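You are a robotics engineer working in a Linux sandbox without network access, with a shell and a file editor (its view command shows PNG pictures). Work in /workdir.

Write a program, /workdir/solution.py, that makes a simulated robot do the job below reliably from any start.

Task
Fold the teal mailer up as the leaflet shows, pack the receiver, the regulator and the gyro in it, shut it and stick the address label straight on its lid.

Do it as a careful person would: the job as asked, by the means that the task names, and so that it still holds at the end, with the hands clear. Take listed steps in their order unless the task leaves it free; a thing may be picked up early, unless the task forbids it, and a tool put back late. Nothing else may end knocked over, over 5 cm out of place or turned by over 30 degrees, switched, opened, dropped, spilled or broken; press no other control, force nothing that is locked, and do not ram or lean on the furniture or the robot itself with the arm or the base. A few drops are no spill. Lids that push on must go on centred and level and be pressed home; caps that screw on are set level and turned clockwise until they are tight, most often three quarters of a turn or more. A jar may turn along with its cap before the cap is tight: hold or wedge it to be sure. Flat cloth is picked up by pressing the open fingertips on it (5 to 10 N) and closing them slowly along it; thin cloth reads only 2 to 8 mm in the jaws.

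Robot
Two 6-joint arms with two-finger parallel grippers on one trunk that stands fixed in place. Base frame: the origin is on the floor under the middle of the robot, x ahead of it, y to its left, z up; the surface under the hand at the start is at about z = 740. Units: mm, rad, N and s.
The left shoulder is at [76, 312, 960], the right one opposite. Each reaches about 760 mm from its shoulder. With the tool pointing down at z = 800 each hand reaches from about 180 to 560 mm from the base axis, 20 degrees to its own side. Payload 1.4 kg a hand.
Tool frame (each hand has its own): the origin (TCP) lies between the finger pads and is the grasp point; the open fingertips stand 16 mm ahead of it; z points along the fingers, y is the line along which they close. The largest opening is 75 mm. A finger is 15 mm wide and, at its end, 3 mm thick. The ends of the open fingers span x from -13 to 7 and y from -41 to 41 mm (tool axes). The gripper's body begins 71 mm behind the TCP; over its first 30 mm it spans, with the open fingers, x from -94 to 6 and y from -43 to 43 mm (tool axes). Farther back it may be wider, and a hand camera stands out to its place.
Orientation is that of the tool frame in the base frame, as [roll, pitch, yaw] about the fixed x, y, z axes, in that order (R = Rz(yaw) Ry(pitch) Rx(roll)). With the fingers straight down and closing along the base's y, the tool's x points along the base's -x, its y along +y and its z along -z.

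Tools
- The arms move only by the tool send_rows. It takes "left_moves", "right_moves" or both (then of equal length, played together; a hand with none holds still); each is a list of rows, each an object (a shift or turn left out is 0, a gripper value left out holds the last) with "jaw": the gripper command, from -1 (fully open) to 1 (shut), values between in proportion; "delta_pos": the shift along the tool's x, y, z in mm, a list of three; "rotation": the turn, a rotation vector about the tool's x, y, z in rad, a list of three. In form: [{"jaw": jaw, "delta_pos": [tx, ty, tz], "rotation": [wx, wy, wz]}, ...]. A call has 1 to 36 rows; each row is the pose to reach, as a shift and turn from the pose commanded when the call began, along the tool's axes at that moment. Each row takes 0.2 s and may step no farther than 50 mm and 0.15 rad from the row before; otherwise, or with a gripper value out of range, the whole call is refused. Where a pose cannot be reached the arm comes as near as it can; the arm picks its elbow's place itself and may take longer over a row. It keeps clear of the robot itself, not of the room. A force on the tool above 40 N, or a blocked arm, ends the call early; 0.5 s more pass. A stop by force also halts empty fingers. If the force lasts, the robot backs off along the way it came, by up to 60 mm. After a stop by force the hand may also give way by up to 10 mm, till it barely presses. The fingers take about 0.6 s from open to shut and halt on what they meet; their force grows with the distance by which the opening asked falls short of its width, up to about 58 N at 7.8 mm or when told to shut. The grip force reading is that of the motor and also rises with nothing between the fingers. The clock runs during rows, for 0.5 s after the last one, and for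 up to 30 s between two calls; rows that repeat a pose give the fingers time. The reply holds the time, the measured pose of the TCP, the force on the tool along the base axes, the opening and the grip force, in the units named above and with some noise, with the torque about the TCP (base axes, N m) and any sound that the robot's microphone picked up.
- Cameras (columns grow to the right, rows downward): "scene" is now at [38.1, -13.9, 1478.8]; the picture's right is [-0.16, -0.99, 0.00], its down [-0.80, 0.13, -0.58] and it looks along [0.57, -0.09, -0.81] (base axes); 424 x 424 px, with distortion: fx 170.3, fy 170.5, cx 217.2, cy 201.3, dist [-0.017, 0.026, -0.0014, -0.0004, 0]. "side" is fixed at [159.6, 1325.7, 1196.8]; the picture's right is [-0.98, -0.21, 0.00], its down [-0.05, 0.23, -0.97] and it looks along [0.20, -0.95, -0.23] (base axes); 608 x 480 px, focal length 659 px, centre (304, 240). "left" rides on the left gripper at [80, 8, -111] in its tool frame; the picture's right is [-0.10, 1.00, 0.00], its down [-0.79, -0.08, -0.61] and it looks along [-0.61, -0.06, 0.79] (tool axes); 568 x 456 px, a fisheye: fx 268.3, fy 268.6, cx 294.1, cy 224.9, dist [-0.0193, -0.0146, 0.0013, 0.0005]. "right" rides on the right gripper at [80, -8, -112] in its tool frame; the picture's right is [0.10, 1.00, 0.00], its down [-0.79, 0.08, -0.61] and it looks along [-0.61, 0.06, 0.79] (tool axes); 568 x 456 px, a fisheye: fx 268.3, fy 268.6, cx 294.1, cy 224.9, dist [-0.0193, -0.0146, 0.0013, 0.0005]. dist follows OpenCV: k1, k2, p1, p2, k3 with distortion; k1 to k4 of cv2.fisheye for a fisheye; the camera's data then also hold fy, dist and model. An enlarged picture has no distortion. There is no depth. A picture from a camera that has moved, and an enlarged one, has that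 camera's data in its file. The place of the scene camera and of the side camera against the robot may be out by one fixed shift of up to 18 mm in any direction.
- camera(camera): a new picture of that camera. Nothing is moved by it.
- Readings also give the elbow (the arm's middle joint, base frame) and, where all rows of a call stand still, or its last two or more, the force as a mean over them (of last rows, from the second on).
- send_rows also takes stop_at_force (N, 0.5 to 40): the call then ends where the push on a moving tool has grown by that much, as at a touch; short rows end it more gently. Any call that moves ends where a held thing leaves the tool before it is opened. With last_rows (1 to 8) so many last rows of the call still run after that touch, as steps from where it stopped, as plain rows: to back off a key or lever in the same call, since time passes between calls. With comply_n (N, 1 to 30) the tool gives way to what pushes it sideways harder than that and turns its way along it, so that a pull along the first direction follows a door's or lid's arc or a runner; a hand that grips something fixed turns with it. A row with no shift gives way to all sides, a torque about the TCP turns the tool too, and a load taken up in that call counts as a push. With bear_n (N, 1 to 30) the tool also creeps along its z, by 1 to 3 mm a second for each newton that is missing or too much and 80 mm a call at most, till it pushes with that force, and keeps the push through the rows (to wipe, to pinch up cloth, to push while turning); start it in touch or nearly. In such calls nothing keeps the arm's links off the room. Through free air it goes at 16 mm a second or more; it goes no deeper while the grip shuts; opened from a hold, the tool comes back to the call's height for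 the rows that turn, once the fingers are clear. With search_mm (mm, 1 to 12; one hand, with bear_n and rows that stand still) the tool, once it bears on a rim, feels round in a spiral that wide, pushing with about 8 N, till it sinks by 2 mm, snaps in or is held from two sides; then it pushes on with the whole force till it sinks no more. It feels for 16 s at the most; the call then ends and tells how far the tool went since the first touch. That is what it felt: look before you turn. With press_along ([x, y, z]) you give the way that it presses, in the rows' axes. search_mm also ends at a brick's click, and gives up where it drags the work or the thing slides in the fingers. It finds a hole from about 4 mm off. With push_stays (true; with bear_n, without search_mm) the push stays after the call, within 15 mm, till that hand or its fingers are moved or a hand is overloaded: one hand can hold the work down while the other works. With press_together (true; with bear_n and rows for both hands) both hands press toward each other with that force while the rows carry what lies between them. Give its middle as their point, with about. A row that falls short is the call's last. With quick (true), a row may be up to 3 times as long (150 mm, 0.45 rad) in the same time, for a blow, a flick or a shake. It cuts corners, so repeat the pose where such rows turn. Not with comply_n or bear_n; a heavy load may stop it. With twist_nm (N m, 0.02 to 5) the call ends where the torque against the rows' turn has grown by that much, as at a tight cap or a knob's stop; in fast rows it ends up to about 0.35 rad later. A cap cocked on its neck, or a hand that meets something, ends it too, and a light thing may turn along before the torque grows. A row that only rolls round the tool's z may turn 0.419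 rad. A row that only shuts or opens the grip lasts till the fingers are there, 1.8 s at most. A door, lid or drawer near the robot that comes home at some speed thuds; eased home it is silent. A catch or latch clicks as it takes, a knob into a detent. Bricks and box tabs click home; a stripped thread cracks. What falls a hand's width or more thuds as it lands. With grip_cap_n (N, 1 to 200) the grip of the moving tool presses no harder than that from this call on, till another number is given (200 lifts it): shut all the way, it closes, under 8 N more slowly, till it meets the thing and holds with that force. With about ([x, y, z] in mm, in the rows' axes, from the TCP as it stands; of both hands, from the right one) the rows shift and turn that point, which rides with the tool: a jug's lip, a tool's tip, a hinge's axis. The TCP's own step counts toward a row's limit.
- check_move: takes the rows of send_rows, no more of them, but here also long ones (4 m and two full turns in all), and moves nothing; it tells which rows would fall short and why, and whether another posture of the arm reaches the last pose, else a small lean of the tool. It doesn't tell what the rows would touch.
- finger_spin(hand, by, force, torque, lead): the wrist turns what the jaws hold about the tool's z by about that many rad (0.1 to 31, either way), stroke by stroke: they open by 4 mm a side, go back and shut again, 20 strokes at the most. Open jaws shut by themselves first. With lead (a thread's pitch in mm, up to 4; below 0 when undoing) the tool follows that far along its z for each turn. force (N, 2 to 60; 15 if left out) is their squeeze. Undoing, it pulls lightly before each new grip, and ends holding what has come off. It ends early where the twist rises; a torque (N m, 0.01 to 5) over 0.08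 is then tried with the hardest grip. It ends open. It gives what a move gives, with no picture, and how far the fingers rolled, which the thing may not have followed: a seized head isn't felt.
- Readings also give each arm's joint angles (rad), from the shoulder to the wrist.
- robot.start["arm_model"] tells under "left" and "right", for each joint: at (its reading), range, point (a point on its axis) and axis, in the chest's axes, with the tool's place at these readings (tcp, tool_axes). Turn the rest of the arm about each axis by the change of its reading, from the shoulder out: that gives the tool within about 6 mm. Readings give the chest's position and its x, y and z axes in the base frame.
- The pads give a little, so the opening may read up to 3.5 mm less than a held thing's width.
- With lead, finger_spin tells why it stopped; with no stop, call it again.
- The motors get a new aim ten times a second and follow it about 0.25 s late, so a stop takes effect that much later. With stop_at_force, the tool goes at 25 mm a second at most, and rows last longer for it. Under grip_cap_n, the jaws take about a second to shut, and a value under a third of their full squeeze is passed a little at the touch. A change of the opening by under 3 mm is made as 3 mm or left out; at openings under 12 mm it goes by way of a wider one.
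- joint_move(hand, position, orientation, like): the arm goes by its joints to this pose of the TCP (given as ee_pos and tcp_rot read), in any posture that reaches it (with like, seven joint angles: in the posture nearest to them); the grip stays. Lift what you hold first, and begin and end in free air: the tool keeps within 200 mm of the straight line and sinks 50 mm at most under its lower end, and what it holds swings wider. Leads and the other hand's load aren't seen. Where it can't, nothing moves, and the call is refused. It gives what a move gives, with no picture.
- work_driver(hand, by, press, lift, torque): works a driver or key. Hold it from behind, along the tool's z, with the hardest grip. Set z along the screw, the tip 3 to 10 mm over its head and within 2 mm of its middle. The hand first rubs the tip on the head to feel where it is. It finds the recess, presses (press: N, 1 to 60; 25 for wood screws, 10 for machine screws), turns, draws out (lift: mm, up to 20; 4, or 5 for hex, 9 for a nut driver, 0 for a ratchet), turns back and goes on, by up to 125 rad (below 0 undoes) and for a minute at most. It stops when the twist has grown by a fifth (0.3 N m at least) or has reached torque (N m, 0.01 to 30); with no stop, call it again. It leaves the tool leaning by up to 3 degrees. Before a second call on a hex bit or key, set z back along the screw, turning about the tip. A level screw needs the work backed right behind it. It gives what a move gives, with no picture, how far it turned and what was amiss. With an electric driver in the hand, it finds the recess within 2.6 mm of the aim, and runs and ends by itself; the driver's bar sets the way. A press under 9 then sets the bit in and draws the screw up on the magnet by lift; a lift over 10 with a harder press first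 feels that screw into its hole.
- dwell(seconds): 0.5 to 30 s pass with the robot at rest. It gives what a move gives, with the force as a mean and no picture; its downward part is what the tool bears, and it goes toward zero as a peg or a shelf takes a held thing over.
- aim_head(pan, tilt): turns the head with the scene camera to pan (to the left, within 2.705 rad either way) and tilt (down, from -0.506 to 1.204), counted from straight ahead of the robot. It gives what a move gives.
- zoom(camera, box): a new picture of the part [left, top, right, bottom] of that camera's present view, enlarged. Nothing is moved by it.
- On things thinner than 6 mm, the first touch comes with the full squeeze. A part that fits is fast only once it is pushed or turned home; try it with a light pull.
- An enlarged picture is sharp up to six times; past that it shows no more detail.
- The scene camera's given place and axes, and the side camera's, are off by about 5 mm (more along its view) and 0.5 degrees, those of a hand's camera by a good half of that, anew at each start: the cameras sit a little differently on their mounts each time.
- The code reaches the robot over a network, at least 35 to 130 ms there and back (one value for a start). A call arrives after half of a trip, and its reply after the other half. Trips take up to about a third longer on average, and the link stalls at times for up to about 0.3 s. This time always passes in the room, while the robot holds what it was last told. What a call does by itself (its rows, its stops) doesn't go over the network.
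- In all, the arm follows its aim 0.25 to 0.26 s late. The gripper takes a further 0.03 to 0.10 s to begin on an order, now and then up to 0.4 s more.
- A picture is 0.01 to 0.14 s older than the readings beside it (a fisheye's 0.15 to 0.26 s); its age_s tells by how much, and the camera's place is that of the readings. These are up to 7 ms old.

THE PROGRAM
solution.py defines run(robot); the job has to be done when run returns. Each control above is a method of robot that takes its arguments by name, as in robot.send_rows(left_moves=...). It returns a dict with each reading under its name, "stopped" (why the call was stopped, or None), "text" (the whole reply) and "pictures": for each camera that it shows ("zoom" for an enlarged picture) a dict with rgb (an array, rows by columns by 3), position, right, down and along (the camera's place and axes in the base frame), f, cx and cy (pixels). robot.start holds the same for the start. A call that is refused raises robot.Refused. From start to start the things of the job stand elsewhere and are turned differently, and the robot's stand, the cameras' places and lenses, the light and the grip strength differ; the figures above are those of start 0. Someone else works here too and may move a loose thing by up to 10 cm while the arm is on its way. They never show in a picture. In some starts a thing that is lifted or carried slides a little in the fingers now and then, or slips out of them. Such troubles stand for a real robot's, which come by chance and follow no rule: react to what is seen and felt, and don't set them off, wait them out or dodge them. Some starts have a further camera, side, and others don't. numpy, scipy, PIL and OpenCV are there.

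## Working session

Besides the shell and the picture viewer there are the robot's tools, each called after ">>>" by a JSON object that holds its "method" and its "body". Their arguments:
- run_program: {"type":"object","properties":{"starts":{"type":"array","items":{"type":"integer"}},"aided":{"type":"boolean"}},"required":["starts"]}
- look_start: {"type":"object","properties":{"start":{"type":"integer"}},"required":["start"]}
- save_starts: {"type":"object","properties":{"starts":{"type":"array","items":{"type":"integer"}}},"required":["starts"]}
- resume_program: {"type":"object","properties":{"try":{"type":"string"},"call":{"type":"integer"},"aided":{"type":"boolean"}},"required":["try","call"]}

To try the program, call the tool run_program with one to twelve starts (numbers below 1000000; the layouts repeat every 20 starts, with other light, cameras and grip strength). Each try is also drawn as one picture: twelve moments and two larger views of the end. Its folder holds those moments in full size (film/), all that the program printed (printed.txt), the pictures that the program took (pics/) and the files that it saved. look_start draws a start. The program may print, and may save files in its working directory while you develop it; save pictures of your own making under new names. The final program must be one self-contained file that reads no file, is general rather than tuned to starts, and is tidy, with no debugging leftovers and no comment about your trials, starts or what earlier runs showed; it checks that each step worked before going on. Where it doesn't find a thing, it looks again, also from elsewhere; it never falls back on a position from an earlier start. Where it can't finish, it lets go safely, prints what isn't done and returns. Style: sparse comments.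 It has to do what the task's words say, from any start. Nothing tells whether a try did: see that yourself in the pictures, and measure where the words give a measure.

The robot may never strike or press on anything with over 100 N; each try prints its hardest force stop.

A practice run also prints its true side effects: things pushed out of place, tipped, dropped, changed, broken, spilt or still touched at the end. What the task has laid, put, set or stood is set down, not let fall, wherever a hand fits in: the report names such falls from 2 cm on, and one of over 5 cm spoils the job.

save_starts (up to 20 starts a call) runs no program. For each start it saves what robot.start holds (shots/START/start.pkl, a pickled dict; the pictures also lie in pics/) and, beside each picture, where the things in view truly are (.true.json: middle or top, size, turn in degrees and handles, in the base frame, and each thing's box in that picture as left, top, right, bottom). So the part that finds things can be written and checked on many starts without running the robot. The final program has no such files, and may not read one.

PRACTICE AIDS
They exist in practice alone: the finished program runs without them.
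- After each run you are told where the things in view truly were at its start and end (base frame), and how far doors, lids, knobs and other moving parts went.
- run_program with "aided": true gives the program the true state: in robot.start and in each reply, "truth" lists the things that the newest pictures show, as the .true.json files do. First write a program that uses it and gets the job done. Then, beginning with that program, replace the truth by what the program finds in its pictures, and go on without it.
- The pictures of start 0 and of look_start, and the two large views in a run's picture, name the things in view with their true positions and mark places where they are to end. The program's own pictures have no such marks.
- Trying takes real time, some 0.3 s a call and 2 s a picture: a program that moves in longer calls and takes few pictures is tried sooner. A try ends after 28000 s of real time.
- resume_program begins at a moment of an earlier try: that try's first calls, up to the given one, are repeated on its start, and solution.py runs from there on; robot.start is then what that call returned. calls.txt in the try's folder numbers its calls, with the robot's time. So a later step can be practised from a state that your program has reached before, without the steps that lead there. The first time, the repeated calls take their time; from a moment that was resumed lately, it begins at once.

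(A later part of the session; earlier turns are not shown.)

```bash
cd /workdir; cat dev/steps.py
```

```text
class Job(Base):
    def press(self, s, p, R, jaw, force, via=(), work=None):
        """Brings the holding hand down on a point and has it press there."""
        p = V(*p) - corner(R, -UP)
        self.go(s, work, [at(F=FREE), *via, at(p + UP * 28, R, jaw), at(p + UP * 11)])
        self.go(s, hold=[at(p - UP), at(F=-force * UP)], speed=16)

    def off(self, s, height):
        """The holding hand's place, lifted to this height."""
        return at(self.tip(s, 1) * V(1, 1, 0) + UP * height)

    def pry(self, s, panel, edge, R, width, push, lift, top):
        """Stands one finger pad against a flap's edge, pushes toward its crease and rises till it stays up."""
        out = V(*PANELS[panel][2], 0)
        lead = -width / 2 * R[:, 1] * np.sign(R[:, 1] @ out) + UP * 5 * abs(R[2, 0])
        start = V(*edge) + lead + 9 * out
        self.go(s, [at(start + UP * 45, R, jaw_for(width)), at(start + UP * 11)])
        self.settle(self.hands(s)[0])
        self.go(s, [at(start - UP), at(F=-2 * UP), at(V(*edge) + lead - UP, F=-1.5 * out - 2 * UP)], speed=13)
        brace = lambda f: at(F=0.5 * f * out - 18 * UP)
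        ramp = np.linspace(2, push, 5)
        way = [at(F=-f * out - 3 * UP) for f in ramp]
        for a in np.linspace(0, top, 8)[1:]:
            along, across = out * cosd(a) + UP * sind(a), UP * cosd(a) - out * sind(a)
            way.append(at(folded(panel, edge, {panel: a}) + lead, F=lift * min(a / 14, 1) * across - push * along))
        self.go(s, way, [brace(f) for f in ramp], speed=30)
        self.st(s, 'pried')  #D
        back = folded(panel, edge, {panel: top / 2}) + lead
        self.go(s, [at(back, F=FREE), at(back + 10 * out + 25 * UP)], brace(0), speed=80)
        self.st(s, 'free')  #D

    def pinch_wing(self):
        R, H = ori((-0.09, 0.12, -1), (0, -1, 0)), ori((0.45, 0.35, -1), (-0.45, -0.35, 0))
        self.fly(1, at((115, 183, 80), R, jaw_for(60)), at((-40, 160, 80), H, OPEN))
        self.press(1, (-40, 160, CARD), H, OPEN, 18)
        self.pry(1, 'wing+', (135.4, 183, 0), R, 60, 12, 4, 52)
        L = self.grip(0)[1]
        low = V(124, 184, 3) + 30 * L[:, 1] * np.sign(L[2, 1])
        self.go(1, [at(low + V(30, 0, 35), L), at(low + V(30, 0, 0))], speed=100)
        self.go(1, [at(low), self.grip(0), at(jaw=SHUT)], speed=50, grip_cap_n=20)
        self.st(1, 'pinch')  #D

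    def grip(self, back, front=0, across=0, along=0):
        """The pose of the hand that pinches the wing, with the base tipped up about the front crease."""
        B, c, a = rx(np.radians(front)), V(0, -FRONT, 0), back + front
        Q, t = fold({'back': back, 'wing+': np.interp(a, (80, 110), (55, 30))})['wing+']
        R = B @ Q @ rz(np.radians(min(a * 0.75 - 15, 54))) @ ori((-1, 0, 0), (0, -1, 0))
        return at(c + B @ (Q @ V(121, 184, CARD / 2) + t - c) + 10 * R[:, 2], R, F=rx(np.radians(a)) @ V(0, along, across))

    def lift_lid(self):
        self.press(1, (-55, 0, CARD), ori((0.5, 0.1, -1), (-1, 0, 0)), SHUT, 16, [self.off(1, 28)])
        self.go(1, [self.grip(a, 0, 3) for a in np.linspace(0, 86, 9)[1:]], speed=80)
        self.wait(4)
        self.st(1, 'top')  #D
        self.go(1, [self.grip(a) for a in (74, 62, 50)], speed=90)
        self.go(1, hold=[at(F=FREE), self.off(1, 30)])
        self.st(1, 'rest')  #D

    def carry(self, O, M):
        O0, M0, spin, ways = self.O, self.M, turn_of(self.M.T @ M), {h: [] for h in HANDS}
        held = self.tip(1, 1), self.M.T @ self.aim('left')[1]
        for t in np.linspace(0, 1, 5)[1:]:
            self.O, self.M = O0 + (O - O0) * t, M0 @ turn(spin * t)
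            ways['right'].append(self.world(1, self.grip(50)))
            ways['left'].append(self.world(1, held))
        self.move(ways, speed=70)
        self.st(1, 'carried')  #D

    def break_front(self):
        self.press(1, (40, -76, CARD), ori((0.45, 0.35, -1), (-1, 0, 0)), SHUT, 17)
        self.go(1, [self.grip(52, f, 0.5, 2.5) for f in range(10, 61, 10)], speed=80)
        self.wait(4)
        self.st(1, 'top')  #D
        self.go(1, [self.grip(58, 46, 0.7), self.grip(56, 35), at(jaw=OPEN), at()], speed=80)
        self.go(1, [at(self.tip(1) - 55 * self.grip(56, 35)[1][:, 2]), at(jaw=SHUT)], grip_cap_n=200)
        self.go(1, hold=[at(F=FREE), at((40, -74, 20))], speed=15)
        self.go(1, at((170, -40, 150), ori((-1, 0.35, -1), (1, -1, 0))), [at((30, -75, 60)), at((-110, -40, 90))])
        self.st(1, 'free')  #D

    def felt(self, s, k=0):
        """Where a hand's fingertips are, in the mailer's frame."""
        return V(s, 1, 1) * (self.M.T @ (self.pose(self.hands(s)[k])[0] - self.O))

    def crease_front(self, rest):
        R = lean(-0.9, 0.08, -4)

        def push(a, force=0, gap=0):
            edge = folded('front', (34, -119.3, 0), {'front': a})
            face = folded('front', (34, -np.interp(a, (90, 135), (96, 104)), 0), {'front': a})
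            tip = edge - UP * min(20, edge[2] - 8) if a < 85 else face
            way = V(-0.1, sind(max(a, 90)), min(cosd(a), 0.2 * cosd(a)))
            return at(tip + V(0, 37.5 - gap, 4), R, OPEN, force * way)
        start = push(rest, 0, 11)[0]
        self.press(1, (-55, 30, CARD), lean(0.55, 0, 180), jaw_for(30), 20, work=[at(start + UP * 60, R, OPEN), at(start + UP * 25)])
        self.go(1, at(start), speed=40)
        angles = np.linspace(rest, 138, 11)
        force = np.interp(angles, (rest, 50, 80, 95, 120, 138), (1, 3, 4.2, 5.5, 6.5, 9))
        self.go(1, [push(*af) for af in zip(angles, force)], [at(F=(0, -0.3 * f, -20)) for f in force], speed=40)
        self.wait(3)
        self.st(1, 'over')  #D
        self.go(1, [push(120, 4), push(100, 1), push(84), push(68), at(push(68)[0] + V(30, 0, 60))], at(F=(0, 0, -20)), speed=90)
        self.st(1, 'free')  #D

    def on_lid(self, a, force=0, y=238, clear=0, drag=0):
        """The shut fingers behind the back wall or the lid, with the wall at this angle."""
        R = ori(blend(a, (50, 90, 122), [(-1, 0.45, -0.6), (-1, 0.1, -0.8), (-0.8, -0.2, -1)]), (0, -1, 0))
        panel = 'tuck' if y > TUCK else 'lid' if y > LID else 'back'
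        p, R, jaw, F = behind(panel, (np.interp(y, (106, 238), (36, 56)), y), {'back': a}, R, force)
        return at(p + V(clear, 0, 0), R, jaw, F - drag * force * V(0, cosd(a), sind(a)))

    def crease_back(self, rest):
        push = self.on_lid
        self.press(1, (-203, 0, CARD), lean(0.55, 0, 180), OPEN, 18, [self.off(1, 28), at((-203, 0, 40))], work=[at((160, -20, 150)), push(75, clear=100)])
        self.go(1, [push(rest - 9, clear=60), push(rest - 9)], speed=120)
        self.go(1, [push(a, np.interp(a, (rest, rest * 1.8), (0, 2.6))) for a in np.linspace(rest, 134, 10)], speed=110)
        self.st(1, 'tuck')  #D
        self.go(1, [push(133, 170 / (y - FRONT), y, drag=0.5) for y in (215, 185, 160, 135, 113)], speed=70)
        self.st(1, 'wall')  #D

        def bear(force):
            p = self.felt(1)
            a = np.degrees(np.arctan2(p[2] - CARD / 2, p[1] - FRONT))
            return a, at(p + V(0, -sind(a), cosd(a)) * 2, F=push(a, force, 113, drag=0.3)[3])
        for force in (8, 11, 13, 15, 17, 19, 20):
            self.go(1, bear(force)[1])
            self.st(1, (force, bear(0)[0].round()))  #D
            if bear(0)[0] > 148:
                break
        self.go(1, bear(9)[1])
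        self.wait(3)
        self.st(1, 'over')  #D
        self.go(1, [push(135, 2, 113), push(122, 0, 160)] + [push(a) for a in (116, 104, 92, 79)] + [push(79, clear=100)], speed=140)
        self.st(1, 'free')  #D

    def hold_front(self, s, via=(), work=None):
        """The holding hand pinches the front wall, keeps it upright and bears on it."""
        p, R = PINCH
        self.go(s, work, [*via, at(p + V(0, -8, 55), R, OPEN)])
        self.go(s, hold=at(p + V(0, -8, 0)), speed=90)
        self.go(s, hold=[at(p, jaw=jaw_for(20)), at(jaw=SHUT), at(), at(), at(F=-15 * UP)], speed=15)
        self.st(s, 'holds', True)  #D

    def stand_back(self, s):
        push = self.on_lid
        self.go(s, [at((190, 40, 170)), push(60, clear=100), push(60)])
        self.go(s, [push(75, 0.5), push(92, 1.5)], speed=110)
        self.st(s, 'stood')  #D
        self.go(s, [push(78), push(78, clear=100), at((200, 0, 170))])
        self.st(s, 'free')  #D

    def flatten_wing(self):
        """Pushes the pinched wing back out of the side wall's way."""
        R = lean(-0.15, 0.8, -60)

        def push(w, force=0):
            Q, t = fold({'back': 88, 'lid': np.interp(w, (-20, 10), (-12, 0)), 'wing+': w})['wing+']
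            return at(Q @ V(125, 186, CARD) + t - corner(R, -Q[:, 2]), R, SHUT, -force * Q[:, 2])
        self.go(1, [at(push(35)[0] + V(25, -45, 0), R, SHUT), at(push(35)[0] + V(0, -18, 0))])
        self.go(1, [push(w, 1.3) for w in (25, 10, -5, -20, -35)], speed=70)
        self.wait(2)
        self.st(1, 'back')  #D
        self.go(1, [push(-10), at(push(0)[0] + V(15, -50, 0))], speed=120)
        self.st(1, 'free')  #D

    def fold_ear(self, s, wall):
        keys = {'back': [(-1.15, -0.17, -86), (-1.25, -0.2, -82), (-1.7, -0.2, -87), (-2, 0.4, -100), (-1.7, 1.1, -120), (-1.25, 1.35, -146)],
                'front': [(-0.6, 0.3, 16), (-0.65, 0.4, 16), (-0.9, 0.45, 11), (-1, 0.35, 9), (-1, 0.25, 9), (-1, 0.1, 10)]}[wall]

        def push(e, force=0):
            R = lean(*blend(e, range(0, 151, 30), keys))
            return behind(wall + ' ear+', blend(e, (30, 100), [(132, 80), (127, 85)]) * (1, 1 if wall == 'back' else -1), {wall: np.interp(e, (80, 150), (87, 77 if wall == 'back' else 87)), wall + ' ear+': e}, R, force)
        start = push(-42)
        self.go(s, [at(start[0] + (V(50, 0, 55) if wall == 'back' else V(10, 0, 70)), start[1], SHUT), start])
        self.go(s, [push(e, np.interp(e, (0, 150), (1.5, 2.6))) for e in range(-26, 157, 13)], speed=70)
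        self.wait(4)
        self.st(s, wall)  #D
        self.go(s, [push(e) for e in (130, 105, 80, 65)] + [at(push(65)[0] + V(45, -10, 55))], speed=100)
        self.st(s, 'free')  #D

    def see(self, s, tag, P=(110, 0, 60), half=130):  #D
        self.st(s, tag); self.lk('scene', V(s, 1, 1) * P, half); self.st(s, '', only=True)  #D

    def raise_side(self, s):
        self.pry(s, 'inner+', (222, 0, 0), lean(-0.14, 0.25, -90), 40, 10, 3, 70)
        R = lean(-0.45, 0.55, -90)
        edge = lambda x, z, F: at((x + 2, -4, z + 2), R, SHUT, F)
        self.go(s, [edge(245, 55, FREE), edge(241, 8, FREE)])
        way = [edge(SIDE + r * cosd(a), r * sind(a), 1.6 * V(-sind(a), 0, cosd(a))) for a, r in zip((15, 30, 45, 60, 74, 86, 97), (110, 110, 106, 100, 94, 88, 84))]
        self.go(s, [edge(232, 3, FREE), edge(208, 3, FREE)], speed=40)
        self.st(s, 'under')  #D
        self.go(s, [edge(203, 16, FREE)] + way[:3], speed=60)
        self.st(s, 'half')  #D
        self.go(s, way[3:], speed=60)
        self.st(s, 'raised')  #D

    def roll_side(self, s):
        def bend(a, r, width=66):
            R = lean(np.interp(a, (45, 120), (-0.45, -0.05)), 0.58, -90)
            top = min(a - 32, 88)
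            Q, t = fold({'outer+': 90, 'top+': top, 'inner+': a - top})['inner+']
            tip = Q @ V(INNER + r, -12, 0) + t - corner(R, Q[:, 2]) * V(0, 1, 1) - 1.5 * Q[:, 2] * V(1, 0, 0)
            force = np.interp(r, (15, 25, 40), (8, 5.6, 3.8)) * blend(a, (45, 90, 135), [(-0.8, 0, -0.6), (-0.2, 0, -1), (0.2, 0, -1)])
            return at(tip + R[:, 1] * np.sign(R[0, 1]) * width / 2, R, jaw_for(width), force)
        p, R = bend(40, 15, 0)[:2]
        self.go(s, [at(p + V(14, 0, 14), R, F=FREE), at(bend(40, 15)[0] + V(8, 0, 10), jaw=jaw_for(66))], speed=80)
        way = [bend(a, r) for a, r in ((48, 15), (62, 15), (76, 16), (90, 18), (105, 22), (120, 27), (135, 33), (148, 40))]
        self.go(s, way, [at(F=(-0.6 * w[3][0], 0, -15)) for w in way], speed=22)
        self.st(s, 'rolled')  #D
        if self.felt(s)[2] > 45: return  #D
        for attempt in range(2):
            if self.seat(s):
                return
            self.go(s, [at((90, -35, 90), lean(-0.05, 0.58, -90), jaw_for(50))])

    def seat(self, s):
        """Squeezes the rolled wall shut, drags its tabs into the slots and presses them home."""
        self.go(s, at((90, -10, 20), lean(-0.05, 0.58, -90), F=FREE), at(F=-15 * UP), speed=40)
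        self.go(s, at(jaw=jaw_for(35)))
        for squeeze in range(5):
            self.go(s, [at(jaw=jaw_for(24))] * 2 + [at(jaw=SHUT)] * 3)
            self.st(s, 'shut')  #D
            if self.width(self.hands(s)[0]) < 12.5:
                break
        if self.clicks < 2:
            self.go(s, at(jaw=SHUT), grip_cap_n=9)
            self.go(s, [at(F=-14 * UP), at((90, -10, 13))] + [at()] * 3, speed=12)
            self.st(s, 'slid')  #D
        self.go(s, [at(F=FREE), at(jaw=jaw_for(35)), at(), at(), at((90, -40, 90))], grip_cap_n=200)
        self.go(s, [at((86, -15, 90), lean(-0.1, 0.45, -60), SHUT), at((86, -8, 78))])
        self.st(s, 'let go')  #D
        self.go(s, [at((86, -6, 66)), at(F=-22 * UP), at()], speed=15)
        self.st(s, 'pressed')  #D
        self.go(s, [at(F=FREE), at((92, -20, 95))])
        return self.clicks >= 2

    def shift(self, s, x, y):
        """The holding hand slides the mailer along the table and sets it square."""
        self.go(s, hold=at(F=FREE))
        self.O, self.M = V(x, y, TABLE), SQUARE
        self.go(s, hold=[at(*PINCH), at(), at(F=-15 * UP)], speed=70)
        self.st(s, 'shifted', True)  #D

    def let_go(self, s):
        self.go(s, hold=[at(F=FREE), at(jaw=jaw_for(30)), at(), at(self.tip(s, 1) + V(-20, 0, 60))], speed=100)

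    def close_side(self, s):
        self.fold_ear(s, 'back')
        if s < 0:
            self.stand_back(s)
        self.fold_ear(s, 'front')
        if s > 0:
            self.flatten_wing()
        self.mark()  #D
        self.clicks = 0
        self.raise_side(s)
        self.roll_side(s)

    def fold_tuck(self, s):
        """Pinches the tuck flap from the side and rolls it forward."""
        def grip(t, out=0, pull=0):
            Q, c = fold({'back': BACK, 'lid': -t / 4.2 if pull else -3, 'tuck': t})['tuck']
            R = Q @ rz(np.radians(26)) @ ori((-1, 0, 0), (0, -1, 0))
            return at(Q @ V(58, TUCK + 33, CARD / 2) + c - out * R[:, 2], R, F=(0, pull, 0))
        self.go(s, [at((180, 30, 210), lean(-1.5, 0.1, -10), OPEN), grip(0, 60)])
        self.go(s, [grip(0), at(jaw=SHUT), at(), at()], speed=90, grip_cap_n=20)
        self.st(s, 'pinch')  #D
        self.go(s, [grip(t, pull=0.4 + t / 90) for t in np.linspace(0, 108, 9)[1:]])
        self.wait(3)
        self.st(s, 'over')  #D
        self.go(s, [grip(88, pull=0.7), grip(60), at(jaw=jaw_for(24)), at(), grip(60, 70)], grip_cap_n=200)
        self.st(s, 'free')  #D

    def twist_wing(self, s):
        """Pinches a wing and twists it forward."""
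        def grip(w, out=0, jaw=None):
            Q, c = fold({'back': BACK, 'wing+': w})['wing+']
            R = Q @ rz(np.radians(38)) @ ori((-1, 0, 0), (0, -1, 0))
            return at(Q @ V(114, 178, CARD / 2) + c - out * R[:, 2], R, jaw)
        self.go(s, [at((200, 20, 170), lean(-1.2, 0.2, -15)), grip(0, 60, OPEN)])
        self.go(s, [grip(0), at(jaw=SHUT), at(), at()], speed=90, grip_cap_n=20)
        self.st(s, 'pinch')  #D
        self.go(s, [grip(w) for w in np.linspace(0, 113, 8)[1:]])
        self.wait(2)
        self.st(s, 'over')  #D
        self.go(s, [grip(w) for w in (95, 78, 60)] + [at(jaw=jaw_for(30)), at(), grip(60, 60)], grip_cap_n=200)
        self.st(s, 'free')  #D

    def squeeze_wing(self, s):
        """Folds a wing flat against the lid, so that it stays square to it."""
        R = lean(-2.25, 0, 0)
        fork = lambda x, near, far, F=FREE: at((x, (near + far) / 2, 126), R, jaw_for(far - near), F)
        self.go(s, [at((140, 40, 160), R, jaw_for(56)), fork(114, 24, 80)])
        self.go(s, [fork(100, 24, 80), fork(85, 24, 78, (-2.5, 0, 0)), fork(72, 25, 68, (-3, 0, 0)), fork(56, 30, 64, (-1.5, 0, 0))], speed=35)
        self.st(s, 'swept')  #D
        self.go(s, [fork(50, 38, 61), at((48, 57, 126), jaw=SHUT), at(), at()], speed=35, grip_cap_n=8)
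        self.wait(3)
        self.st(s, 'over')  #D
        self.go(s, [fork(50, 30, 66), fork(70, 15, 72), fork(100, 15, 75), at((170, 30, 160))], speed=80, grip_cap_n=200)
        self.st(s, 'free')  #D

    def shut_lid(self, s):
        """One hand backs the box; the other straddles lid and tuck flap and steers them in."""
        def straddle(l, t, gap=0, load=1.0):
            (P, a), (Q, b) = (fold({'back': 90, 'lid': l, 'tuck': t})[n] for n in ('lid', 'tuck'))
            R = rx(np.radians(0.6 * l - 4)) @ lean(np.interp(l, (10, 65), (-1.1, -0.6)), 0, 0)
            span = R[:, 1] * np.sign(R[1, 1])
            near = Q @ V(-10, TUCK + np.interp(l, (15, 60), (35, 31)), 0) + b - corner(R, Q[:, 2]) * V(0, 1, 1) + 3 * span * (span @ Q[:, 2] > 0)
            width = gap + (P @ V(0, TUCK, 0) + a - near) @ P[:, 2] / (span @ P[:, 2])
            bend = (36 + 1.9 * (t - 58)) / 35
            force = bend * Q[:, 2] + (l > 9) * (np.interp(l, (14, 30), (170, 290)) - bend * (35 + 109 * cosd(t))) / 90 * P[:, 2]
            return at(near + span * width / 2, R, jaw_for(width), load * force)
        stop = behind('back', (-30, 104), {'back': 90}, ori((0.78, -0.1, -0.6), (0, -1, 0)))
        start = straddle(-3, 57, 24, 0)
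        self.go(s, [at(start[0] + V(90, 0, 40), *start[1:]), at(start[0] + V(8, 2, 14))],
                [at(stop[0] + V(-100, 22, 50), stop[1], SHUT), at(stop[0] + V(0, 16, 0))])
        self.go(s, start, stop, speed=30)
        self.st(s, 'start', True)  #D
        for way in (((4, 66, 16), (7, 80, 12), (7, 95, 8), (7, 108, 3)), ((14, 108), (26, 108), (38, 108), (50, 108)), ((62, 108),), ((72, 107),)):
            self.settle(self.hands(s)[0])
            self.go(s, [straddle(*w) for w in way], [at(F=(0, min(-straddle(*w)[3][1], 0), 0)) for w in way], speed=35)
            self.st(s, (way[-1], straddle(*way[-1])[3].round(1)), True)  #D
        self.mark()  #D

        def press(l, tilt, width, force):
            R = rx(np.radians(tilt)) @ lean(-0.6, 0, 0)
            P, a = fold({'back': 90, 'lid': l})['lid']
            tip = P @ V(-10, TUCK - 16, 0) + a - corner(R, P[:, 2]) * V(0, 1, 1)
            return at(tip - width / 2 * R[:, 1] * np.sign(R[1, 1]), R, jaw_for(width), force * P[:, 2])
        self.go(s, press(75, 20, 36, 3.5), at(F=FREE), speed=30)
        self.st(s, 'rolled')  #D
        self.go(s, press(80, 5, 50, 3.5), speed=30)
        self.st(s, 'opened')  #D
        self.go(s, press(90, 5, 60, 4.5), speed=30)
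        self.st(s, 'down')  #D
        for f in (8, 12):
            self.go(s, at(F=-f * UP))
            self.st(s, f)  #D
        self.wait(3)
        self.go(s, [at(F=FREE), at((0, -60, 130))], [at(stop[0] + V(0, 16, 0)), at(stop[0] + V(-100, 22, 50))], speed=60)
        self.st(s, 'free')  #D
```

```bash
cd /workdir; cat dev/dry.py dev/d1.py dev/d2.py dev/geo.py dev/lay.py; cat dev/t13.py dev/t15.py dev/t16.py; cat mont
```

```text
"""dry run: steps against a fake robot; prints the tightest clearances of each call"""
import sys; sys.path.insert(0,'/workdir/dev')
exec(open('/workdir/dev/geo.py').read())
LAST={}
_fold=fold
def fold(angles):
    LAST.update(angles); return _fold(angles)
class W(tuple): pass
_S={}
def cloud(A):
    k=tuple(sorted((n,round(float(v))) for n,v in A.items()))
    if k not in _S:
        if 'flat' not in _S: _S['flat']=sheet({},5)
        F=_fold(A); P={n:v@F[n][0].T+F[n][1] for n,v in _S['flat'].items()}
        Q=np.vstack(list(P.values()))
        if 'tip' in A: c=V(0,-FRONT,0); Q=np.vstack([v if n.startswith('front') else (v-c)@rx(np.radians(A['tip'])).T+c for n,v in P.items()])
        _S[k]=(cKDTree(Q),np.concatenate([[n]*len(v) for n,v in P.items()]))
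    return _S[k]
class Base(Motion):
    verbose=True; feeder=250
    def __init__(s,L):
        s.arm={h:Arm(h) for h in HANDS}; s.O,s.M=frame(*L); s.A={}; s.w={h:75 for h in HANDS}; s.time=0; s.rows=[]; s.draw=[]; s.wa={}; s.clicks=2
        for h,a in s.arm.items():
            a.q=a.goal=a.drive=a.ik(V(315,-250*a.sign,957),ori((0,0,-1),(-1,0,0)))[0]; a.sent=a.read=a.fk(a.q)
    def pose(s,h): return s.aim(h)
    def tip(s, sd, k=0): return V(sd,1,1)*(s.M.T@(s.aim(HANDS[::sd][k])[0]-s.O))
    def st(s,*a,**k): pass
    def mark(s): pass
    def lk(s,*a): pass
    def width(s,h): return s.w[h]
    def call(s,name,**k): s.time+=k.get('seconds',0)+.2
    def move(s,paths,*a,**k):
        n=max(len(w) for w in paths.values()); s.ways=None
        for i in range(n):
            s.wa=s.was[i] if getattr(s,'was',None) and i<len(s.was) else s.wa
            Motion.move(s,{h:[w[min(i,len(w)-1)]] for h,w in paths.items()},*a,**k)
        s.was=None; s.time+=.7; s.report(); return True
    def travel(s,*a,**k): Motion.travel(s,*a,**k); s.time+=.7; s.report(); return True
    def play(s,steps,**k):
        n=len(next(iter(steps.values()))); s.time+=.2*n
        for i in range(n):
            D={}
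            for h,seq in steps.items():
                a=s.arm[h]; q,jaw,F=seq[i]; a.q=a.goal=q; a.push=F
                if jaw is not None: s.w[h]=(1-jaw)*37.5
            if i==n-1 or i%3==2: s.look_over(list(steps),i==n-1)
        return True
    def look_over(s,hs,end):
        T,names=cloud({**s.A,**s.wa}); H={}; R=s.rows
        for h,a in s.arm.items():
            P=parts(a,a.q,s.w[h]); H[h]={n:(v-s.O)@s.M for n,v in P.items()}
            if h in hs:
                m=np.minimum(a.q-a.LOW,a.HIGH-a.q); R.append((h[0]+' m',np.degrees(m.min()),f'j{m.argmin()+1}')); R.append((h[0]+' elbow',np.degrees(a.q[2]-a.LOW[2]),''))
                d=a.q+a.give(a.q,a.push)
                R.append((h[0]+' plank',min(plank(np.vstack(list(x.values()))) for x in (P,parts(a,d,s.w[h]))),''))
                Q=np.vstack(list(H[h].values())); R.append((h[0]+' feeder',np.linalg.norm(np.maximum(np.abs(Q-[s.feeder+60,0,0])-[60,150,75],0),axis=1).min(),''))
            for n,v in H[h].items():
                if not end and s.wa: continue
                d,i=T.query(v,distance_upper_bound=14)
                for nm in set(names[i[d<14]]):
                    if n!='finger' or FINGERS: R.append((f'{h[0]} {n}:{nm}',d[d<14][names[i[d<14]]==nm].min()-1.5,''))
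                R.append((f'{h[0]} {n}:table',v[:,2].min()+(15 if n=='finger' else 0),'') ) if n!='finger' or (h in hs and a.push[2]>-1) else None
        Ql=np.vstack(list(H['left'].values()))[::2]; R.append(('gap',cKDTree(Ql).query(np.vstack(list(H['right'].values()))[::2],distance_upper_bound=60)[0].min(),'')); s.H=H
    def report(s):
        f=sys._getframe(2)
        while f.f_code.co_name in ('go','fly','press','both'): f=f.f_back
        B={}
        for k,v,t in s.rows:
            if k not in B or v<B[k][0]: B[k]=(v,t)
        lim=lambda k: 18 if k.endswith(' m') else 40 if 'elbow' in k else 30 if 'plank' in k else 20 if k=='gap' or 'table' in k or 'feeder' in k else 2 if 'finger' in k else 9
        o=' '.join(f'{k}={v:.0f}{t}' for k,(v,t) in B.items() if v<lim(k))
        if o and s.verbose: print(f'  {f.f_code.co_name}:{f.f_lineno}',o)
        s.rows=[]
    def pic(s,tag=''):
        ims=[]; T,_=cloud({**s.A,**s.wa})
        for A in (V([1,0,0],[0,-1,0],[0,0,1]),V([1,0,0],[0,0,-1],[0,-1,0]),V([0,1,0],[0,0,-1],[1,0,0])):
            im=np.full((330,420,3),255,np.uint8); L=[(T.data,(150,150,0))]+[(v,{'finger':(0,0,200),'cam':(0,160,0)}.get(n,(60,60,60) if k=='right' else (160,100,100))) for k in s.H for n,v in s.H[k].items() if n!='fore']
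            Q=np.vstack([v@A.T for v,c in L]); C=np.vstack([np.tile(c,(len(v),1)) for v,c in L]); o=Q[:,2].argsort(); u=(Q[o,:2]*.85+[210,165 if A[2,2] else 310]).astype(int); ok=(u>=0).all(1)&(u<[420,330]).all(1)
            im[u[ok,1],u[ok,0]]=C[o][ok]; cv2.putText(im,tag,(3,12),0,.4,(0,0,0)); ims.append(im)
        s.draw.append(np.hstack(ims))
FINGERS='-f' in sys.argv
exec(compile(open('/workdir/dev/steps.py').read(),'steps.py','exec'))
_at=at
def at(*a,**k):
    w=W(_at(*a,**k)); w.A=dict(LAST); return w
_go=Job.go
def go(s,sd,work=None,hold=None,**k):
    ws=work if isinstance(work,list) else [work]; s.was=[]; cur=s.wa
    for w in ws:
        A=getattr(w,'A',None)
        if A: cur={(n.replace('+','-') if sd<0 else n):v for n,v in A.items()}
        s.was.append(cur)
    LAST.clear(); return _go(s,sd,work,hold,**k)
Job.go=go
_grip=Job.grip
def grip(s,back,front=0,*a):
    w=_grip(s,back,front,*a); w.A['tip']=front; LAST['tip']=front; return w
Job.grip=grip
def done(b,**A): b.A.update({k.replace('_',' ').replace('P','+').replace('N','-'):v for k,v in A.items()}); b.wa={}; LAST.clear(); print('t',round(b.time),A)
from dry import *
b=Job(LAY[18]); G=frame(float(sys.argv[1]),float(sys.argv[2]),-90); b.feeder=330; b.verbose=False
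b.O,b.M=G; done(b,front=87,back=85,wingP=30,back_earN=85,front_earN=85)
b.fly(-1,at((170,-40,150),lean(-.5,0,0),SHUT),at((-170,-40,150),lean(.5,0,180),SHUT)); b.hold_front(-1); b.verbose=True
b.raise_side(-1); b.roll_side(-1); done(b,outerN=90,topN=90,innerN=90)
b.let_go(-1); b.go(1,at((190,-40,150))); b.hold_front(1); b.shift(1,400,float(sys.argv[3]))
b.fold_ear(1,'back'); done(b,back_earP=85,back=80); b.stand_back(1); done(b,back=85); b.fold_ear(1,'front'); done(b,front_earP=85)
b.flatten_wing(); done(b,wingP=0); b.raise_side(1); b.roll_side(1); done(b,outerP=90,topP=90,innerP=90)
from dry import *
b=Job(LAY[18]); G=frame(float(sys.argv[1]),float(sys.argv[2]),-90); b.feeder=310; b.verbose=False
b.O,b.M=G; done(b,front=88,back=88,back_earN=90,front_earN=90,outerN=90,topN=90,innerN=90,back_earP=90,front_earP=90,outerP=90,topP=90,innerP=90)
b.fly(1,at((220,-40,150),lean(-.5,0,0),SHUT),at(*PINCH,SHUT)); b.verbose=True
b.twist_wing(1); done(b,wingP=67); b.squeeze_wing(1); done(b,wingP=98)
b.let_go(1); b.go(-1,at((190,-40,150))); b.hold_front(-1)
b.twist_wing(-1); done(b,wingN=67); b.squeeze_wing(-1); done(b,wingN=98)
b.fold_tuck(-1); done(b,tuck=58); b.let_go(-1); b.go(1,at((200,-40,160))); b.shut_lid(1)
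"""offline checks: hand shape, distances, drawing"""
import sys; sys.path.insert(0,'/workdir/dev')
exec(open('/workdir/dev/core.py').read()+open('/workdir/dev/box.py').read())
from scipy.spatial import cKDTree
np.set_printoptions(precision=1, suppress=True, linewidth=200)
def _finger():
    P=[]
    for z in np.arange(16,-59,-4.):
        x0=np.interp(-z,[-16,32,43,53],[-6,-48,-60,-94]); t=np.interp(-z,[-16,12,60],[3,7,25])
        for x in np.linspace(x0,6.5,max(int((6.5-x0)/5),2)+1): P+=[(x,0,z),(x,t,z)]
        for y in np.arange(0,t,5): P+=[(x0,y,z),(6.5,y,z)]
    return np.array(P)
FING=_finger()
def _box(lo,hi,d=8):
    g=np.stack(np.meshgrid(*[np.linspace(a,b,int((b-a)/d)+2) for a,b in zip(lo,hi)],indexing='ij'),-1).reshape(-1,3)
    return g[((g==lo)|(g==hi)).any(1)]
def _cyl(a,b,r,d=9):
    a,b=V(*a),V(*b); z=unit(b-a); x=unit(np.cross(z,[.3,.5,.81])); y=np.cross(z,x)
    return np.array([a+(b-a)*t+r*(np.cos(u)*x+np.sin(u)*y) for t in np.linspace(0,1,int(np.linalg.norm(b-a)/d)+2) for u in np.arange(0,6.28,d/r)]+[a,b])
BODY=np.vstack([_box((-94,-43,-86),(6,43,-60)),_cyl((-44,0,-86),(-44,0,-195),29),_box((-92,-15,-108),(-72,15,-86))])
CAMB=np.vstack([_box((-15,-5,-126),(80,5,-116)),_box((74,-18,-134),(100,18,-106))])
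def parts(arm,q,width):
    p,R,sh,el,wr,hub,mo=arm.fk(q,True)
    f=np.vstack([(FING+[0,width/2,0])*[1,s,1] for s in (1,-1)])
    ac=rz(arm.sign*q[0])[:,1]
    return dict(finger=p+f@R.T, body=p+BODY@R.T, cam=p+CAMB@R.T,
        wrist=np.vstack([_cyl(hub-mo*30,hub-mo*100,31),_cyl(wr-ac*42,wr+ac*42,33),_cyl(wr,hub,40)]), fore=_cyl(wr,el,36,14))
def sheet(angles,d=4):
    out={}
    for n,(R,t) in fold(angles).items():
        o=np.array(PANELS[n][3],np.float32); lo,hi=o.min(0),o.max(0)
        g=[(x,y) for x in np.arange(lo[0],hi[0],d) for y in np.arange(lo[1],hi[1],d) if cv2.pointPolygonTest(o,(float(x),float(y)),False)>0]
        for a,b in zip(o,np.roll(o,1,0)): g+=[a+(b-a)*u for u in np.linspace(0,1,int(np.linalg.norm(b-a)/2)+2)]
        g=np.array(g); out[n]=np.c_[g,np.full(len(g),1.5)]@R.T+t
    return out
def plank(P):
    d=np.maximum(np.abs(P-[0,0,830])-[160,450,30],0); return np.linalg.norm(d,axis=1).min()
def frame(x,y,yaw): return V(x,y,740),rz(np.radians(yaw))
def check(F,angles,tag='',draw=None,**hands):
    """hands: r=(tip,R,width) in the M frame"""
    O,M=F; S=sheet(angles); names=np.concatenate([[n]*len(v) for n,v in S.items()]); T=cKDTree(np.vstack(list(S.values()))); H={}; out=tag
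    for k,(tip,R,w) in hands.items():
        a=Arm({'r':'right','l':'left'}[k]); q,m=a.ik(O+M@V(*tip)-M@R@TIP,M@R); P=parts(a,q,w); j=np.minimum(q-a.LOW,a.HIGH-q).argmin()
        out+=f' | {k} m{np.degrees(m):.0f}(j{j+1}) plank{plank(np.vstack(list(P.values()))):.0f}'
        P={n:(v-O)@M for n,v in P.items()}; H[k]=P
        for n,v in P.items():
            d,i=T.query(v); b=d.argmin()
            if d[b]<15: out+=f' {n}:{names[i[b]]}={d[b]-1.5:.0f}'
            if n!='finger' and v[:,2].min()<15: out+=f' {n}:table={v[:,2].min():.0f}'
    if len(H)==2:
        d=[(cKDTree(v).query(u)[0].min(),n,m) for n,u in H['r'].items() for m,v in H['l'].items()]; d=min(d); out+=f' | gap {d[0]:.0f} {d[1]}-{d[2]}'
    print(out)
    if draw is not None:
        ims=[]
        for A in (V([1,0,0],[0,-1,0],[0,0,1]),V([1,0,0],[0,0,-1],[0,-1,0]),V([0,1,0],[0,0,-1],[1,0,0])):
            im=np.full((330,420,3),255,np.uint8); L=[(np.vstack(list(S.values())),(150,150,0))]+[(v,{'finger':(0,0,200),'cam':(0,160,0)}.get(n,(60,60,60) if k=='r' else (160,100,100))) for k in H for n,v in H[k].items() if n!='fore']
            Q=np.vstack([v@A.T for v,c in L]); C=np.vstack([np.tile(c,(len(v),1)) for v,c in L]); o=Q[:,2].argsort(); u=(Q[o,:2]*.75+[210,165 if A[2,2] else 300]).astype(int); ok=(u>=0).all(1)&(u<[420,330]).all(1)
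            im[u[ok,1],u[ok,0]]=C[o][ok]; cv2.putText(im,tag,(3,12),0,.4,(0,0,0)); ims.append(im)
        draw.append(np.hstack(ims))
def show(draw): cv2.imwrite('/workdir/pics/a.png',np.vstack(draw))
LAY=[(334,-87,-80),(237,4,-77),(294,-36,-70),(259,39,-109),(258,-112,-104),(399,-82,-75),(279,-43,-100),(263,-44,-102),(263,9,-109),(394,142,-101),(356,-23,-76),(333,47,-114),(411,-11,-71),(349,-32,-84),(374,-110,-62),(257,-3,-98),(277,-100,-113),(348,-40,-73),(311,-14,-72),(281,49,-76)]
def mir(tip,z,x,w=0,s=1): m=V(s,1,1); return (V(*tip)*m,ori(V(*z)*m,V(*x)*m),w)
import json,glob,numpy as np,cv2,sys
sys.path.insert(0,'/workdir/dev')
exec(open('/workdir/dev/core.py').read()+open('/workdir/dev/box.py').read())
def truth(s):
    T={}
    for f in glob.glob(f'/workdir/shots/{s}/pics/*.true.json'):
        for t in json.load(open(f))['things']: T[t['name']]=t
    return T
if __name__=='__main__':
  ims=[]
  for s in range(20):
    T=truth(s); im=np.full((270,380,3),255,np.uint8)
    U=lambda P:(np.c_[190-P[:,1]*.32,265-(P[:,0]-50)*.32]).astype(np.int32)
    def rect(c,yaw,a,b,col): cv2.polylines(im,[U(np.array([(a,b),(-a,b),(-a,-b),(a,-b)])@rz(np.radians(yaw))[:2,:2].T+c[:2])],True,col)
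    m=T['teal mailer']
    for n,p in PANELS.items(): cv2.polylines(im,[U(np.array(p[3])@rz(np.radians(m['yaw']))[:2,:2].T+m['centre'][:2])],True,(150,150,0))
    P=np.array([T[n]['centre'] for n in ('receiver','regulator','gyro') if n in T]); d=np.linalg.svd(P[:,:2]-P[:,:2].mean(0))[2][0]
    rect(P.mean(0),np.degrees(np.arctan2(d[1],d[0])),125,70,(100,100,100))
    l=T.get('address label')
    if l: rect(V(*l['centre'])+rz(np.radians(l['yaw']))@V(0,48,0),l['yaw'],60,59,(0,0,0)); rect(V(*l['centre']),l['yaw'],42,35,(0,0,255))
    rect(V(0,0),0,160,450,(0,120,200)); rect(V(390,0),90,227,57,(255,0,255))
    cv2.putText(im,str(s),(3,14),0,.5,(0,0,0)); ims.append(im)
  cv2.imwrite('/workdir/pics/a.png',np.vstack([np.hstack(ims[i:i+5]) for i in range(0,20,5)]))
from lay import *
def outline(c,yaw,a,b):
    g=np.linspace(-1,1,60); P=np.vstack([np.c_[g*a,0*g+s*b] for s in(1,-1)]+[np.c_[0*g+s*a,g*b] for s in(1,-1)])
    return P@rz(np.radians(yaw))[:2,:2].T+c[:2]
def obst(s):
    T=truth(s); P=np.array([T[n]['centre'] for n in ('receiver','regulator','gyro')]); d=np.linalg.svd(P[:,:2]-P[:,:2].mean(0))[2][0]
    l=T['address label']; c=V(*l['centre'])
    return outline(P.mean(0),np.degrees(np.arctan2(d[1],d[0])),125,70), np.vstack([outline(c+rz(np.radians(l['yaw']))@V(0,48,0),l['yaw'],60,59),outline(c,l['yaw'],42,35)]),T
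if __name__=='__main__':
  for s in range(20):
    A,B,T=obst(s); m=T['teal mailer']; o=[]
    for lo,hi in ((325,455),(250,650)):
        a=A[(A[:,0]>lo)&(A[:,0]<hi),1]; b=B[(B[:,0]>lo)&(B[:,0]<hi+50),1]
        o.append((round(a.min()) if len(a) else 999, round(b.max()) if len(b) else -999))
    print(s,m['centre'][:2],m['yaw'],o,o[0][0]-o[0][1],[T[n]['centre'][:2] for n in ('receiver','regulator','gyro')],T['address label']['centre'][:2],T['address label']['yaw'])
from lay import truth
from geo import *
def pose(phi,t):
    z=V(-sind(phi)*cosd(t),cosd(phi)*cosd(t),-sind(t)); return ori(z,(-cosd(phi),-sind(phi),0))
a=Arm('right')
for phi,t in ((55,15),(55,25),(45,20),(45,30),(70,20),(30,35)):
    o=''
    for s in range(20):
        l=truth(s)['address label']; O=V(*l['centre']); M=rz(np.radians(l['yaw'])); R=M@pose(phi,t); w=[]
        for tip in (V(30,-24,0),V(30,-24,0)-45*pose(phi,t)[:,2]*[1,1,0]):
            q,m=a.ik(O+M@tip-R@TIP,R); P=np.vstack(list(parts(a,q,30).values())); w.append((np.degrees(m),plank(P),-P[:,1].min(),P[:,2].min()-740))
        w=np.array(w); o+=f' {s}:{w[:,0].min():.0f}/{w[:,1].min():.0f}'
    print(phi,t,o,w[0,2:])
print([(truth(s)['address label']['centre'][:2],truth(s)['address label']['yaw']) for s in range(20)])
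from lay import truth
from geo import *
import itertools
a=Arm('left')
for s in (4,7,16):
    T=truth(s); o=''
    for n in ('receiver','regulator','gyro'):
        t=T[n]; c=V(*t['centre']); res={}
        for flip,f,sd,dv in itertools.product((0,90,180,270),(-18,-11,-4,3,10,17,24,31,38,45),(-18,-12,-6,0,6,12,18),(0,)):
            R=rz(np.radians(t['yaw']+flip+dv))@rx(np.radians(sd))@ry(-np.radians(f))@ori((0,0,-1),(-1,0,0))
            cost=(abs(f-31)/7)**1.5+(abs(sd)/6)**1.5
            if cost>res.get(flip%180,(99,))[0]: continue
            q,m=a.ik(c-V(0,0,4)-R@TIP,R); q2,m2=a.ik(c+V(0,0,45)-R@TIP,R)
            if min(m,m2)<np.radians(12): continue
            P=parts(a,q,50); pl=plank(np.vstack(list(P.values())))
            if pl<10: continue
            res[flip%180]=(cost,f,sd,round(np.degrees(min(m,m2))),round(pl))
        if res.get(0,(9,))[0]>0: o+=f" | {n[:3]} {c[0]:.0f},{c[1]:.0f} y{t['yaw']:.0f} "+' '.join(f'{k}:{v[1:]}' for k,v in res.items())
    print(s,o)
#!/usr/bin/env python3
import sys,glob
from PIL import Image, ImageDraw
# mont run cols size n1 n2 ...   (numbers of pics, or all)
run=sorted(glob.glob(f'/workdir/runs/{int(sys.argv[1]):03d}_*'))[0] if sys.argv[1].isdigit() else sys.argv[1]
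cols=int(sys.argv[2]); W=int(sys.argv[3]); fs=[]
for a in sys.argv[4:] or ['all']:
    if a=='all': fs+=[f for f in sorted(glob.glob(run+'/pics/*.png')) if '/000_' not in f]
    elif '-' in a and a.replace('-','').isdigit():
        lo,hi=map(int,a.split('-'))
        for n in range(lo,hi+1): fs+=sorted(glob.glob(run+f'/pics/{n:03d}_*.png'))
    elif a.isdigit(): fs+=sorted(glob.glob(run+f'/pics/{int(a):03d}_*.png'))
    else: fs+=sorted(glob.glob(run+'/'+a))
ims=[Image.open(f).convert('RGB') for f in fs]
ims=[m.resize((W,int(m.size[1]*W/m.size[0])),Image.LANCZOS) for m in ims]
H=max(m.size[1] for m in ims); rows=(len(ims)+cols-1)//cols
o=Image.new('RGB',(W*min(cols,len(ims)),H*rows))
for i,(m,f) in enumerate(zip(ims,fs)):
    ImageDraw.Draw(m).text((3,3),f.split('/')[-1][:-4],fill=(255,0,0)); o.paste(m,((i%cols)*W,(i//cols)*H))
o.save('/workdir/pics/a.png'); print(o.size,len(ims))
```

```bash
cd /workdir; ls runs | tail -12; cat runs/078_start18/printed.txt; cat dev/v1.py dev/v3.py; ls shots/0 shots/0/pics
```

```text
070_start18
071_start18
072_start18
073_start18
074_start18
075_start18
076_start18
077_start18
078_start1
078_start12
078_start18
078_start9
[2]  ! left hand out of reach, approached as far as the arm can: row 29 (row 29: the arm would meet the robot's body; short by 31.0 mm and 0.035 rad)
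right [-9.2 18.6  7.5] [ 2.8 -1.8  0.7] 209 1.0 [0.5 0.5 0.7]
left [-4.6  5.4  1.8] [ 2.6 -0.8 -3.1] 232 1.0 [0.4 0.6 0.5]
right [-4.5 -4.1 -6.5] [-0.  -1.9 -0.9] 353 0.99 [0.4 0.3 0.4]
left [-4.   6.3  1.9] [-0.2 -2.8  0.1] 314 0.98 [0.4 0.3 0.4]
right [-1.4 -0.   2.2] [-0.5  0.2  0.3] 209 0.99 [0.5 0.2 0.8]
left [ 0.4 -0.7 -3.2] [-0.1  0.  -0.5] 236 1.0 [0.3 0.2 0.5]
right [6.3 2.9 3.9] [-0.1  0.2  0.6] 363 1.0 [0.2 0.2 0.2]
left [ 0.5 -1.4 -0. ] [-0.3 -0.2 -0.5] 274 0.99 [0.2 0.2 0.2]
right [ 3.  -0.7  1.3] [-0.1  0.   0. ] 380 0.99 [0.2 0.2 0.2]
left [ 1.   1.3 -0. ] [-0.   0.1 -0.2] 288 0.97 [0.2 0.2 0.2]
right [-0.4  0.3  1.6] [-0.2 -0.1 -0.1] 188 1.0 [0.2 0.2 0.4]
left [-0.7 -0.3  1.1] [-0.   0.2 -0.2] 218 0.94 [0.2 0.1 0.3]
right [-2.4 -0.9  0. ] [0.2 0.5 0. ] 273 0.97 [0.2 0.1 0.2]
left [-2.7  0.3  1.4] [-0.   0.5 -0.2] 273 0.94 [0.2 0.1 0.2]
right [ 1.  -0.6 -1. ] [ 0.5 -0.1 -0.4] 236 1.0 [0.1 0.2 0.2]
left [ 0.6  0.9 -0.1] [-0.2 -0.   0.4] 230 1.0 [0.1 0.1 0.3]
head [-15.9   7.3   5.2] [ 0.2 -0.  -0.8] 253 0.9844357976615392 worst 2.805265640857421
True [-8.6 -6.7 -1. ] -1.205754515936448
right [-0.1  0.2  0.   3.4  2.2  0.5] [ 1.  -3.9 -6.5] [ 0.5 -0.4 -0. ] [-1.2  4.2 -2.3] [ 0.3 -0.1 -0. ]
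left [ 0.6  0.2  0.5  0.7 -1.4  4.5] [-0.   3.4 -2.8] [ 0.1 -0.5 -0. ] [-3.7 -0.4 -2.6] [ 0.2 -0.1 -0. ]
MARK 36
import sys,pickle,time,glob; sys.path.insert(0,'/workdir/dev')
from lay import *
exec(open('/workdir/dev/sight.py').read())
np.set_printoptions(precision=1,suppress=True,linewidth=200)
if __name__=='__main__':
  for s in range(20):
    st=pickle.load(open(f'/workdir/shots/{s}/start.pkl','rb')); T=truth(s); m=T['teal mailer']; t0=time.time()
    c=sort_colours(camera_of(st['pictures']['scene'])); O=V(350,0,740); M=rz(-np.pi/2)
    d,a,sc=search(c,'teal',mailer(O,M,{}),O,250,range(-60,61,4),5); O=O+d; M=rz(a)@M
    x,C,n,q=fit(c,'teal',lambda x:mailer(O+V(*x[:2],0),rz(x[2])@M,{}),(15,15,.1),4)
    O=O+V(*x[:2],0); M=rz(x[2])@M; o=f"{s} {sc:.2f} {(O-m['centre'])[:2]} {np.degrees(np.arctan2(M[1,0],M[0,0]))-m['yaw']:.1f} {n} {q:.2f} {time.time()-t0:.1f}s"
    for h in HANDS:
        c=sort_colours(camera_of(st['pictures'][h])); p=V(*st[h+'_ee_pos']); P=mailer(O,M,{})
        x,C,n,q=fit(c,'teal',lambda x:[p+x[:3]+(r-p)@turn(x[3:]).T for r in P],[12]*3+[.06]*3,34)
        o+=f' | {x[:3]} {np.degrees(x[3:])} {n} {q:.2f} {np.sqrt(np.diag(C))[:3]}'
    print(o)
from geo import *
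exec(open('/workdir/dev/sight.py').read()+open('/workdir/dev/poses.py').read()+open('/workdir/dev/eyes.py').read())
import pickle
a=Arm('right')
for O in (V(340,45,740),V(340,-45,740),V(420,45,740),V(420,-45,740)):
    qs=[a.ik(V(400,0,740)+SQUARE@V(*PARK[0])-SQUARE@PARK[1]@TIP,SQUARE@PARK[1])[0]]+[a.ik(O+SQUARE@V(*p)-SQUARE@lean(*R)@TIP,SQUARE@lean(*R))[0] for p,R in VIEWS]; o=''
    for q0,q1 in zip(qs,qs[1:]):
        P=np.vstack([v for q in np.linspace(q0,q1,9) for v in parts(a,q,0).values()]); Pm=(P-O)@SQUARE
        o+=f' | p{plank(P):.0f} x{Pm[:,0].min():.0f} z{Pm[:,2].min():.0f} f{Pm[Pm[:,0]>185,2].min(initial=999):.0f} l{(Pm[:,1]-.7*Pm[:,2]).max():.0f} y{P[:,1].min():.0f}'
    print(o)
print(np.degrees(qs[0]))
for s in range(20):
    st=pickle.load(open(f'/workdir/shots/{s}/start.pkl','rb')); print(V(*st['left_ee_pos']).round(),V(*st['right_ee_pos']).round(),end=' ')
shots/0:
pics
start.pkl

shots/0/pics:
000_left.json
000_left.png
000_left.true.json
000_right.json
000_right.png
000_right.true.json
000_scene.json
000_scene.png
000_scene.true.json
000_side.json
000_side.png
000_side.true.json
```

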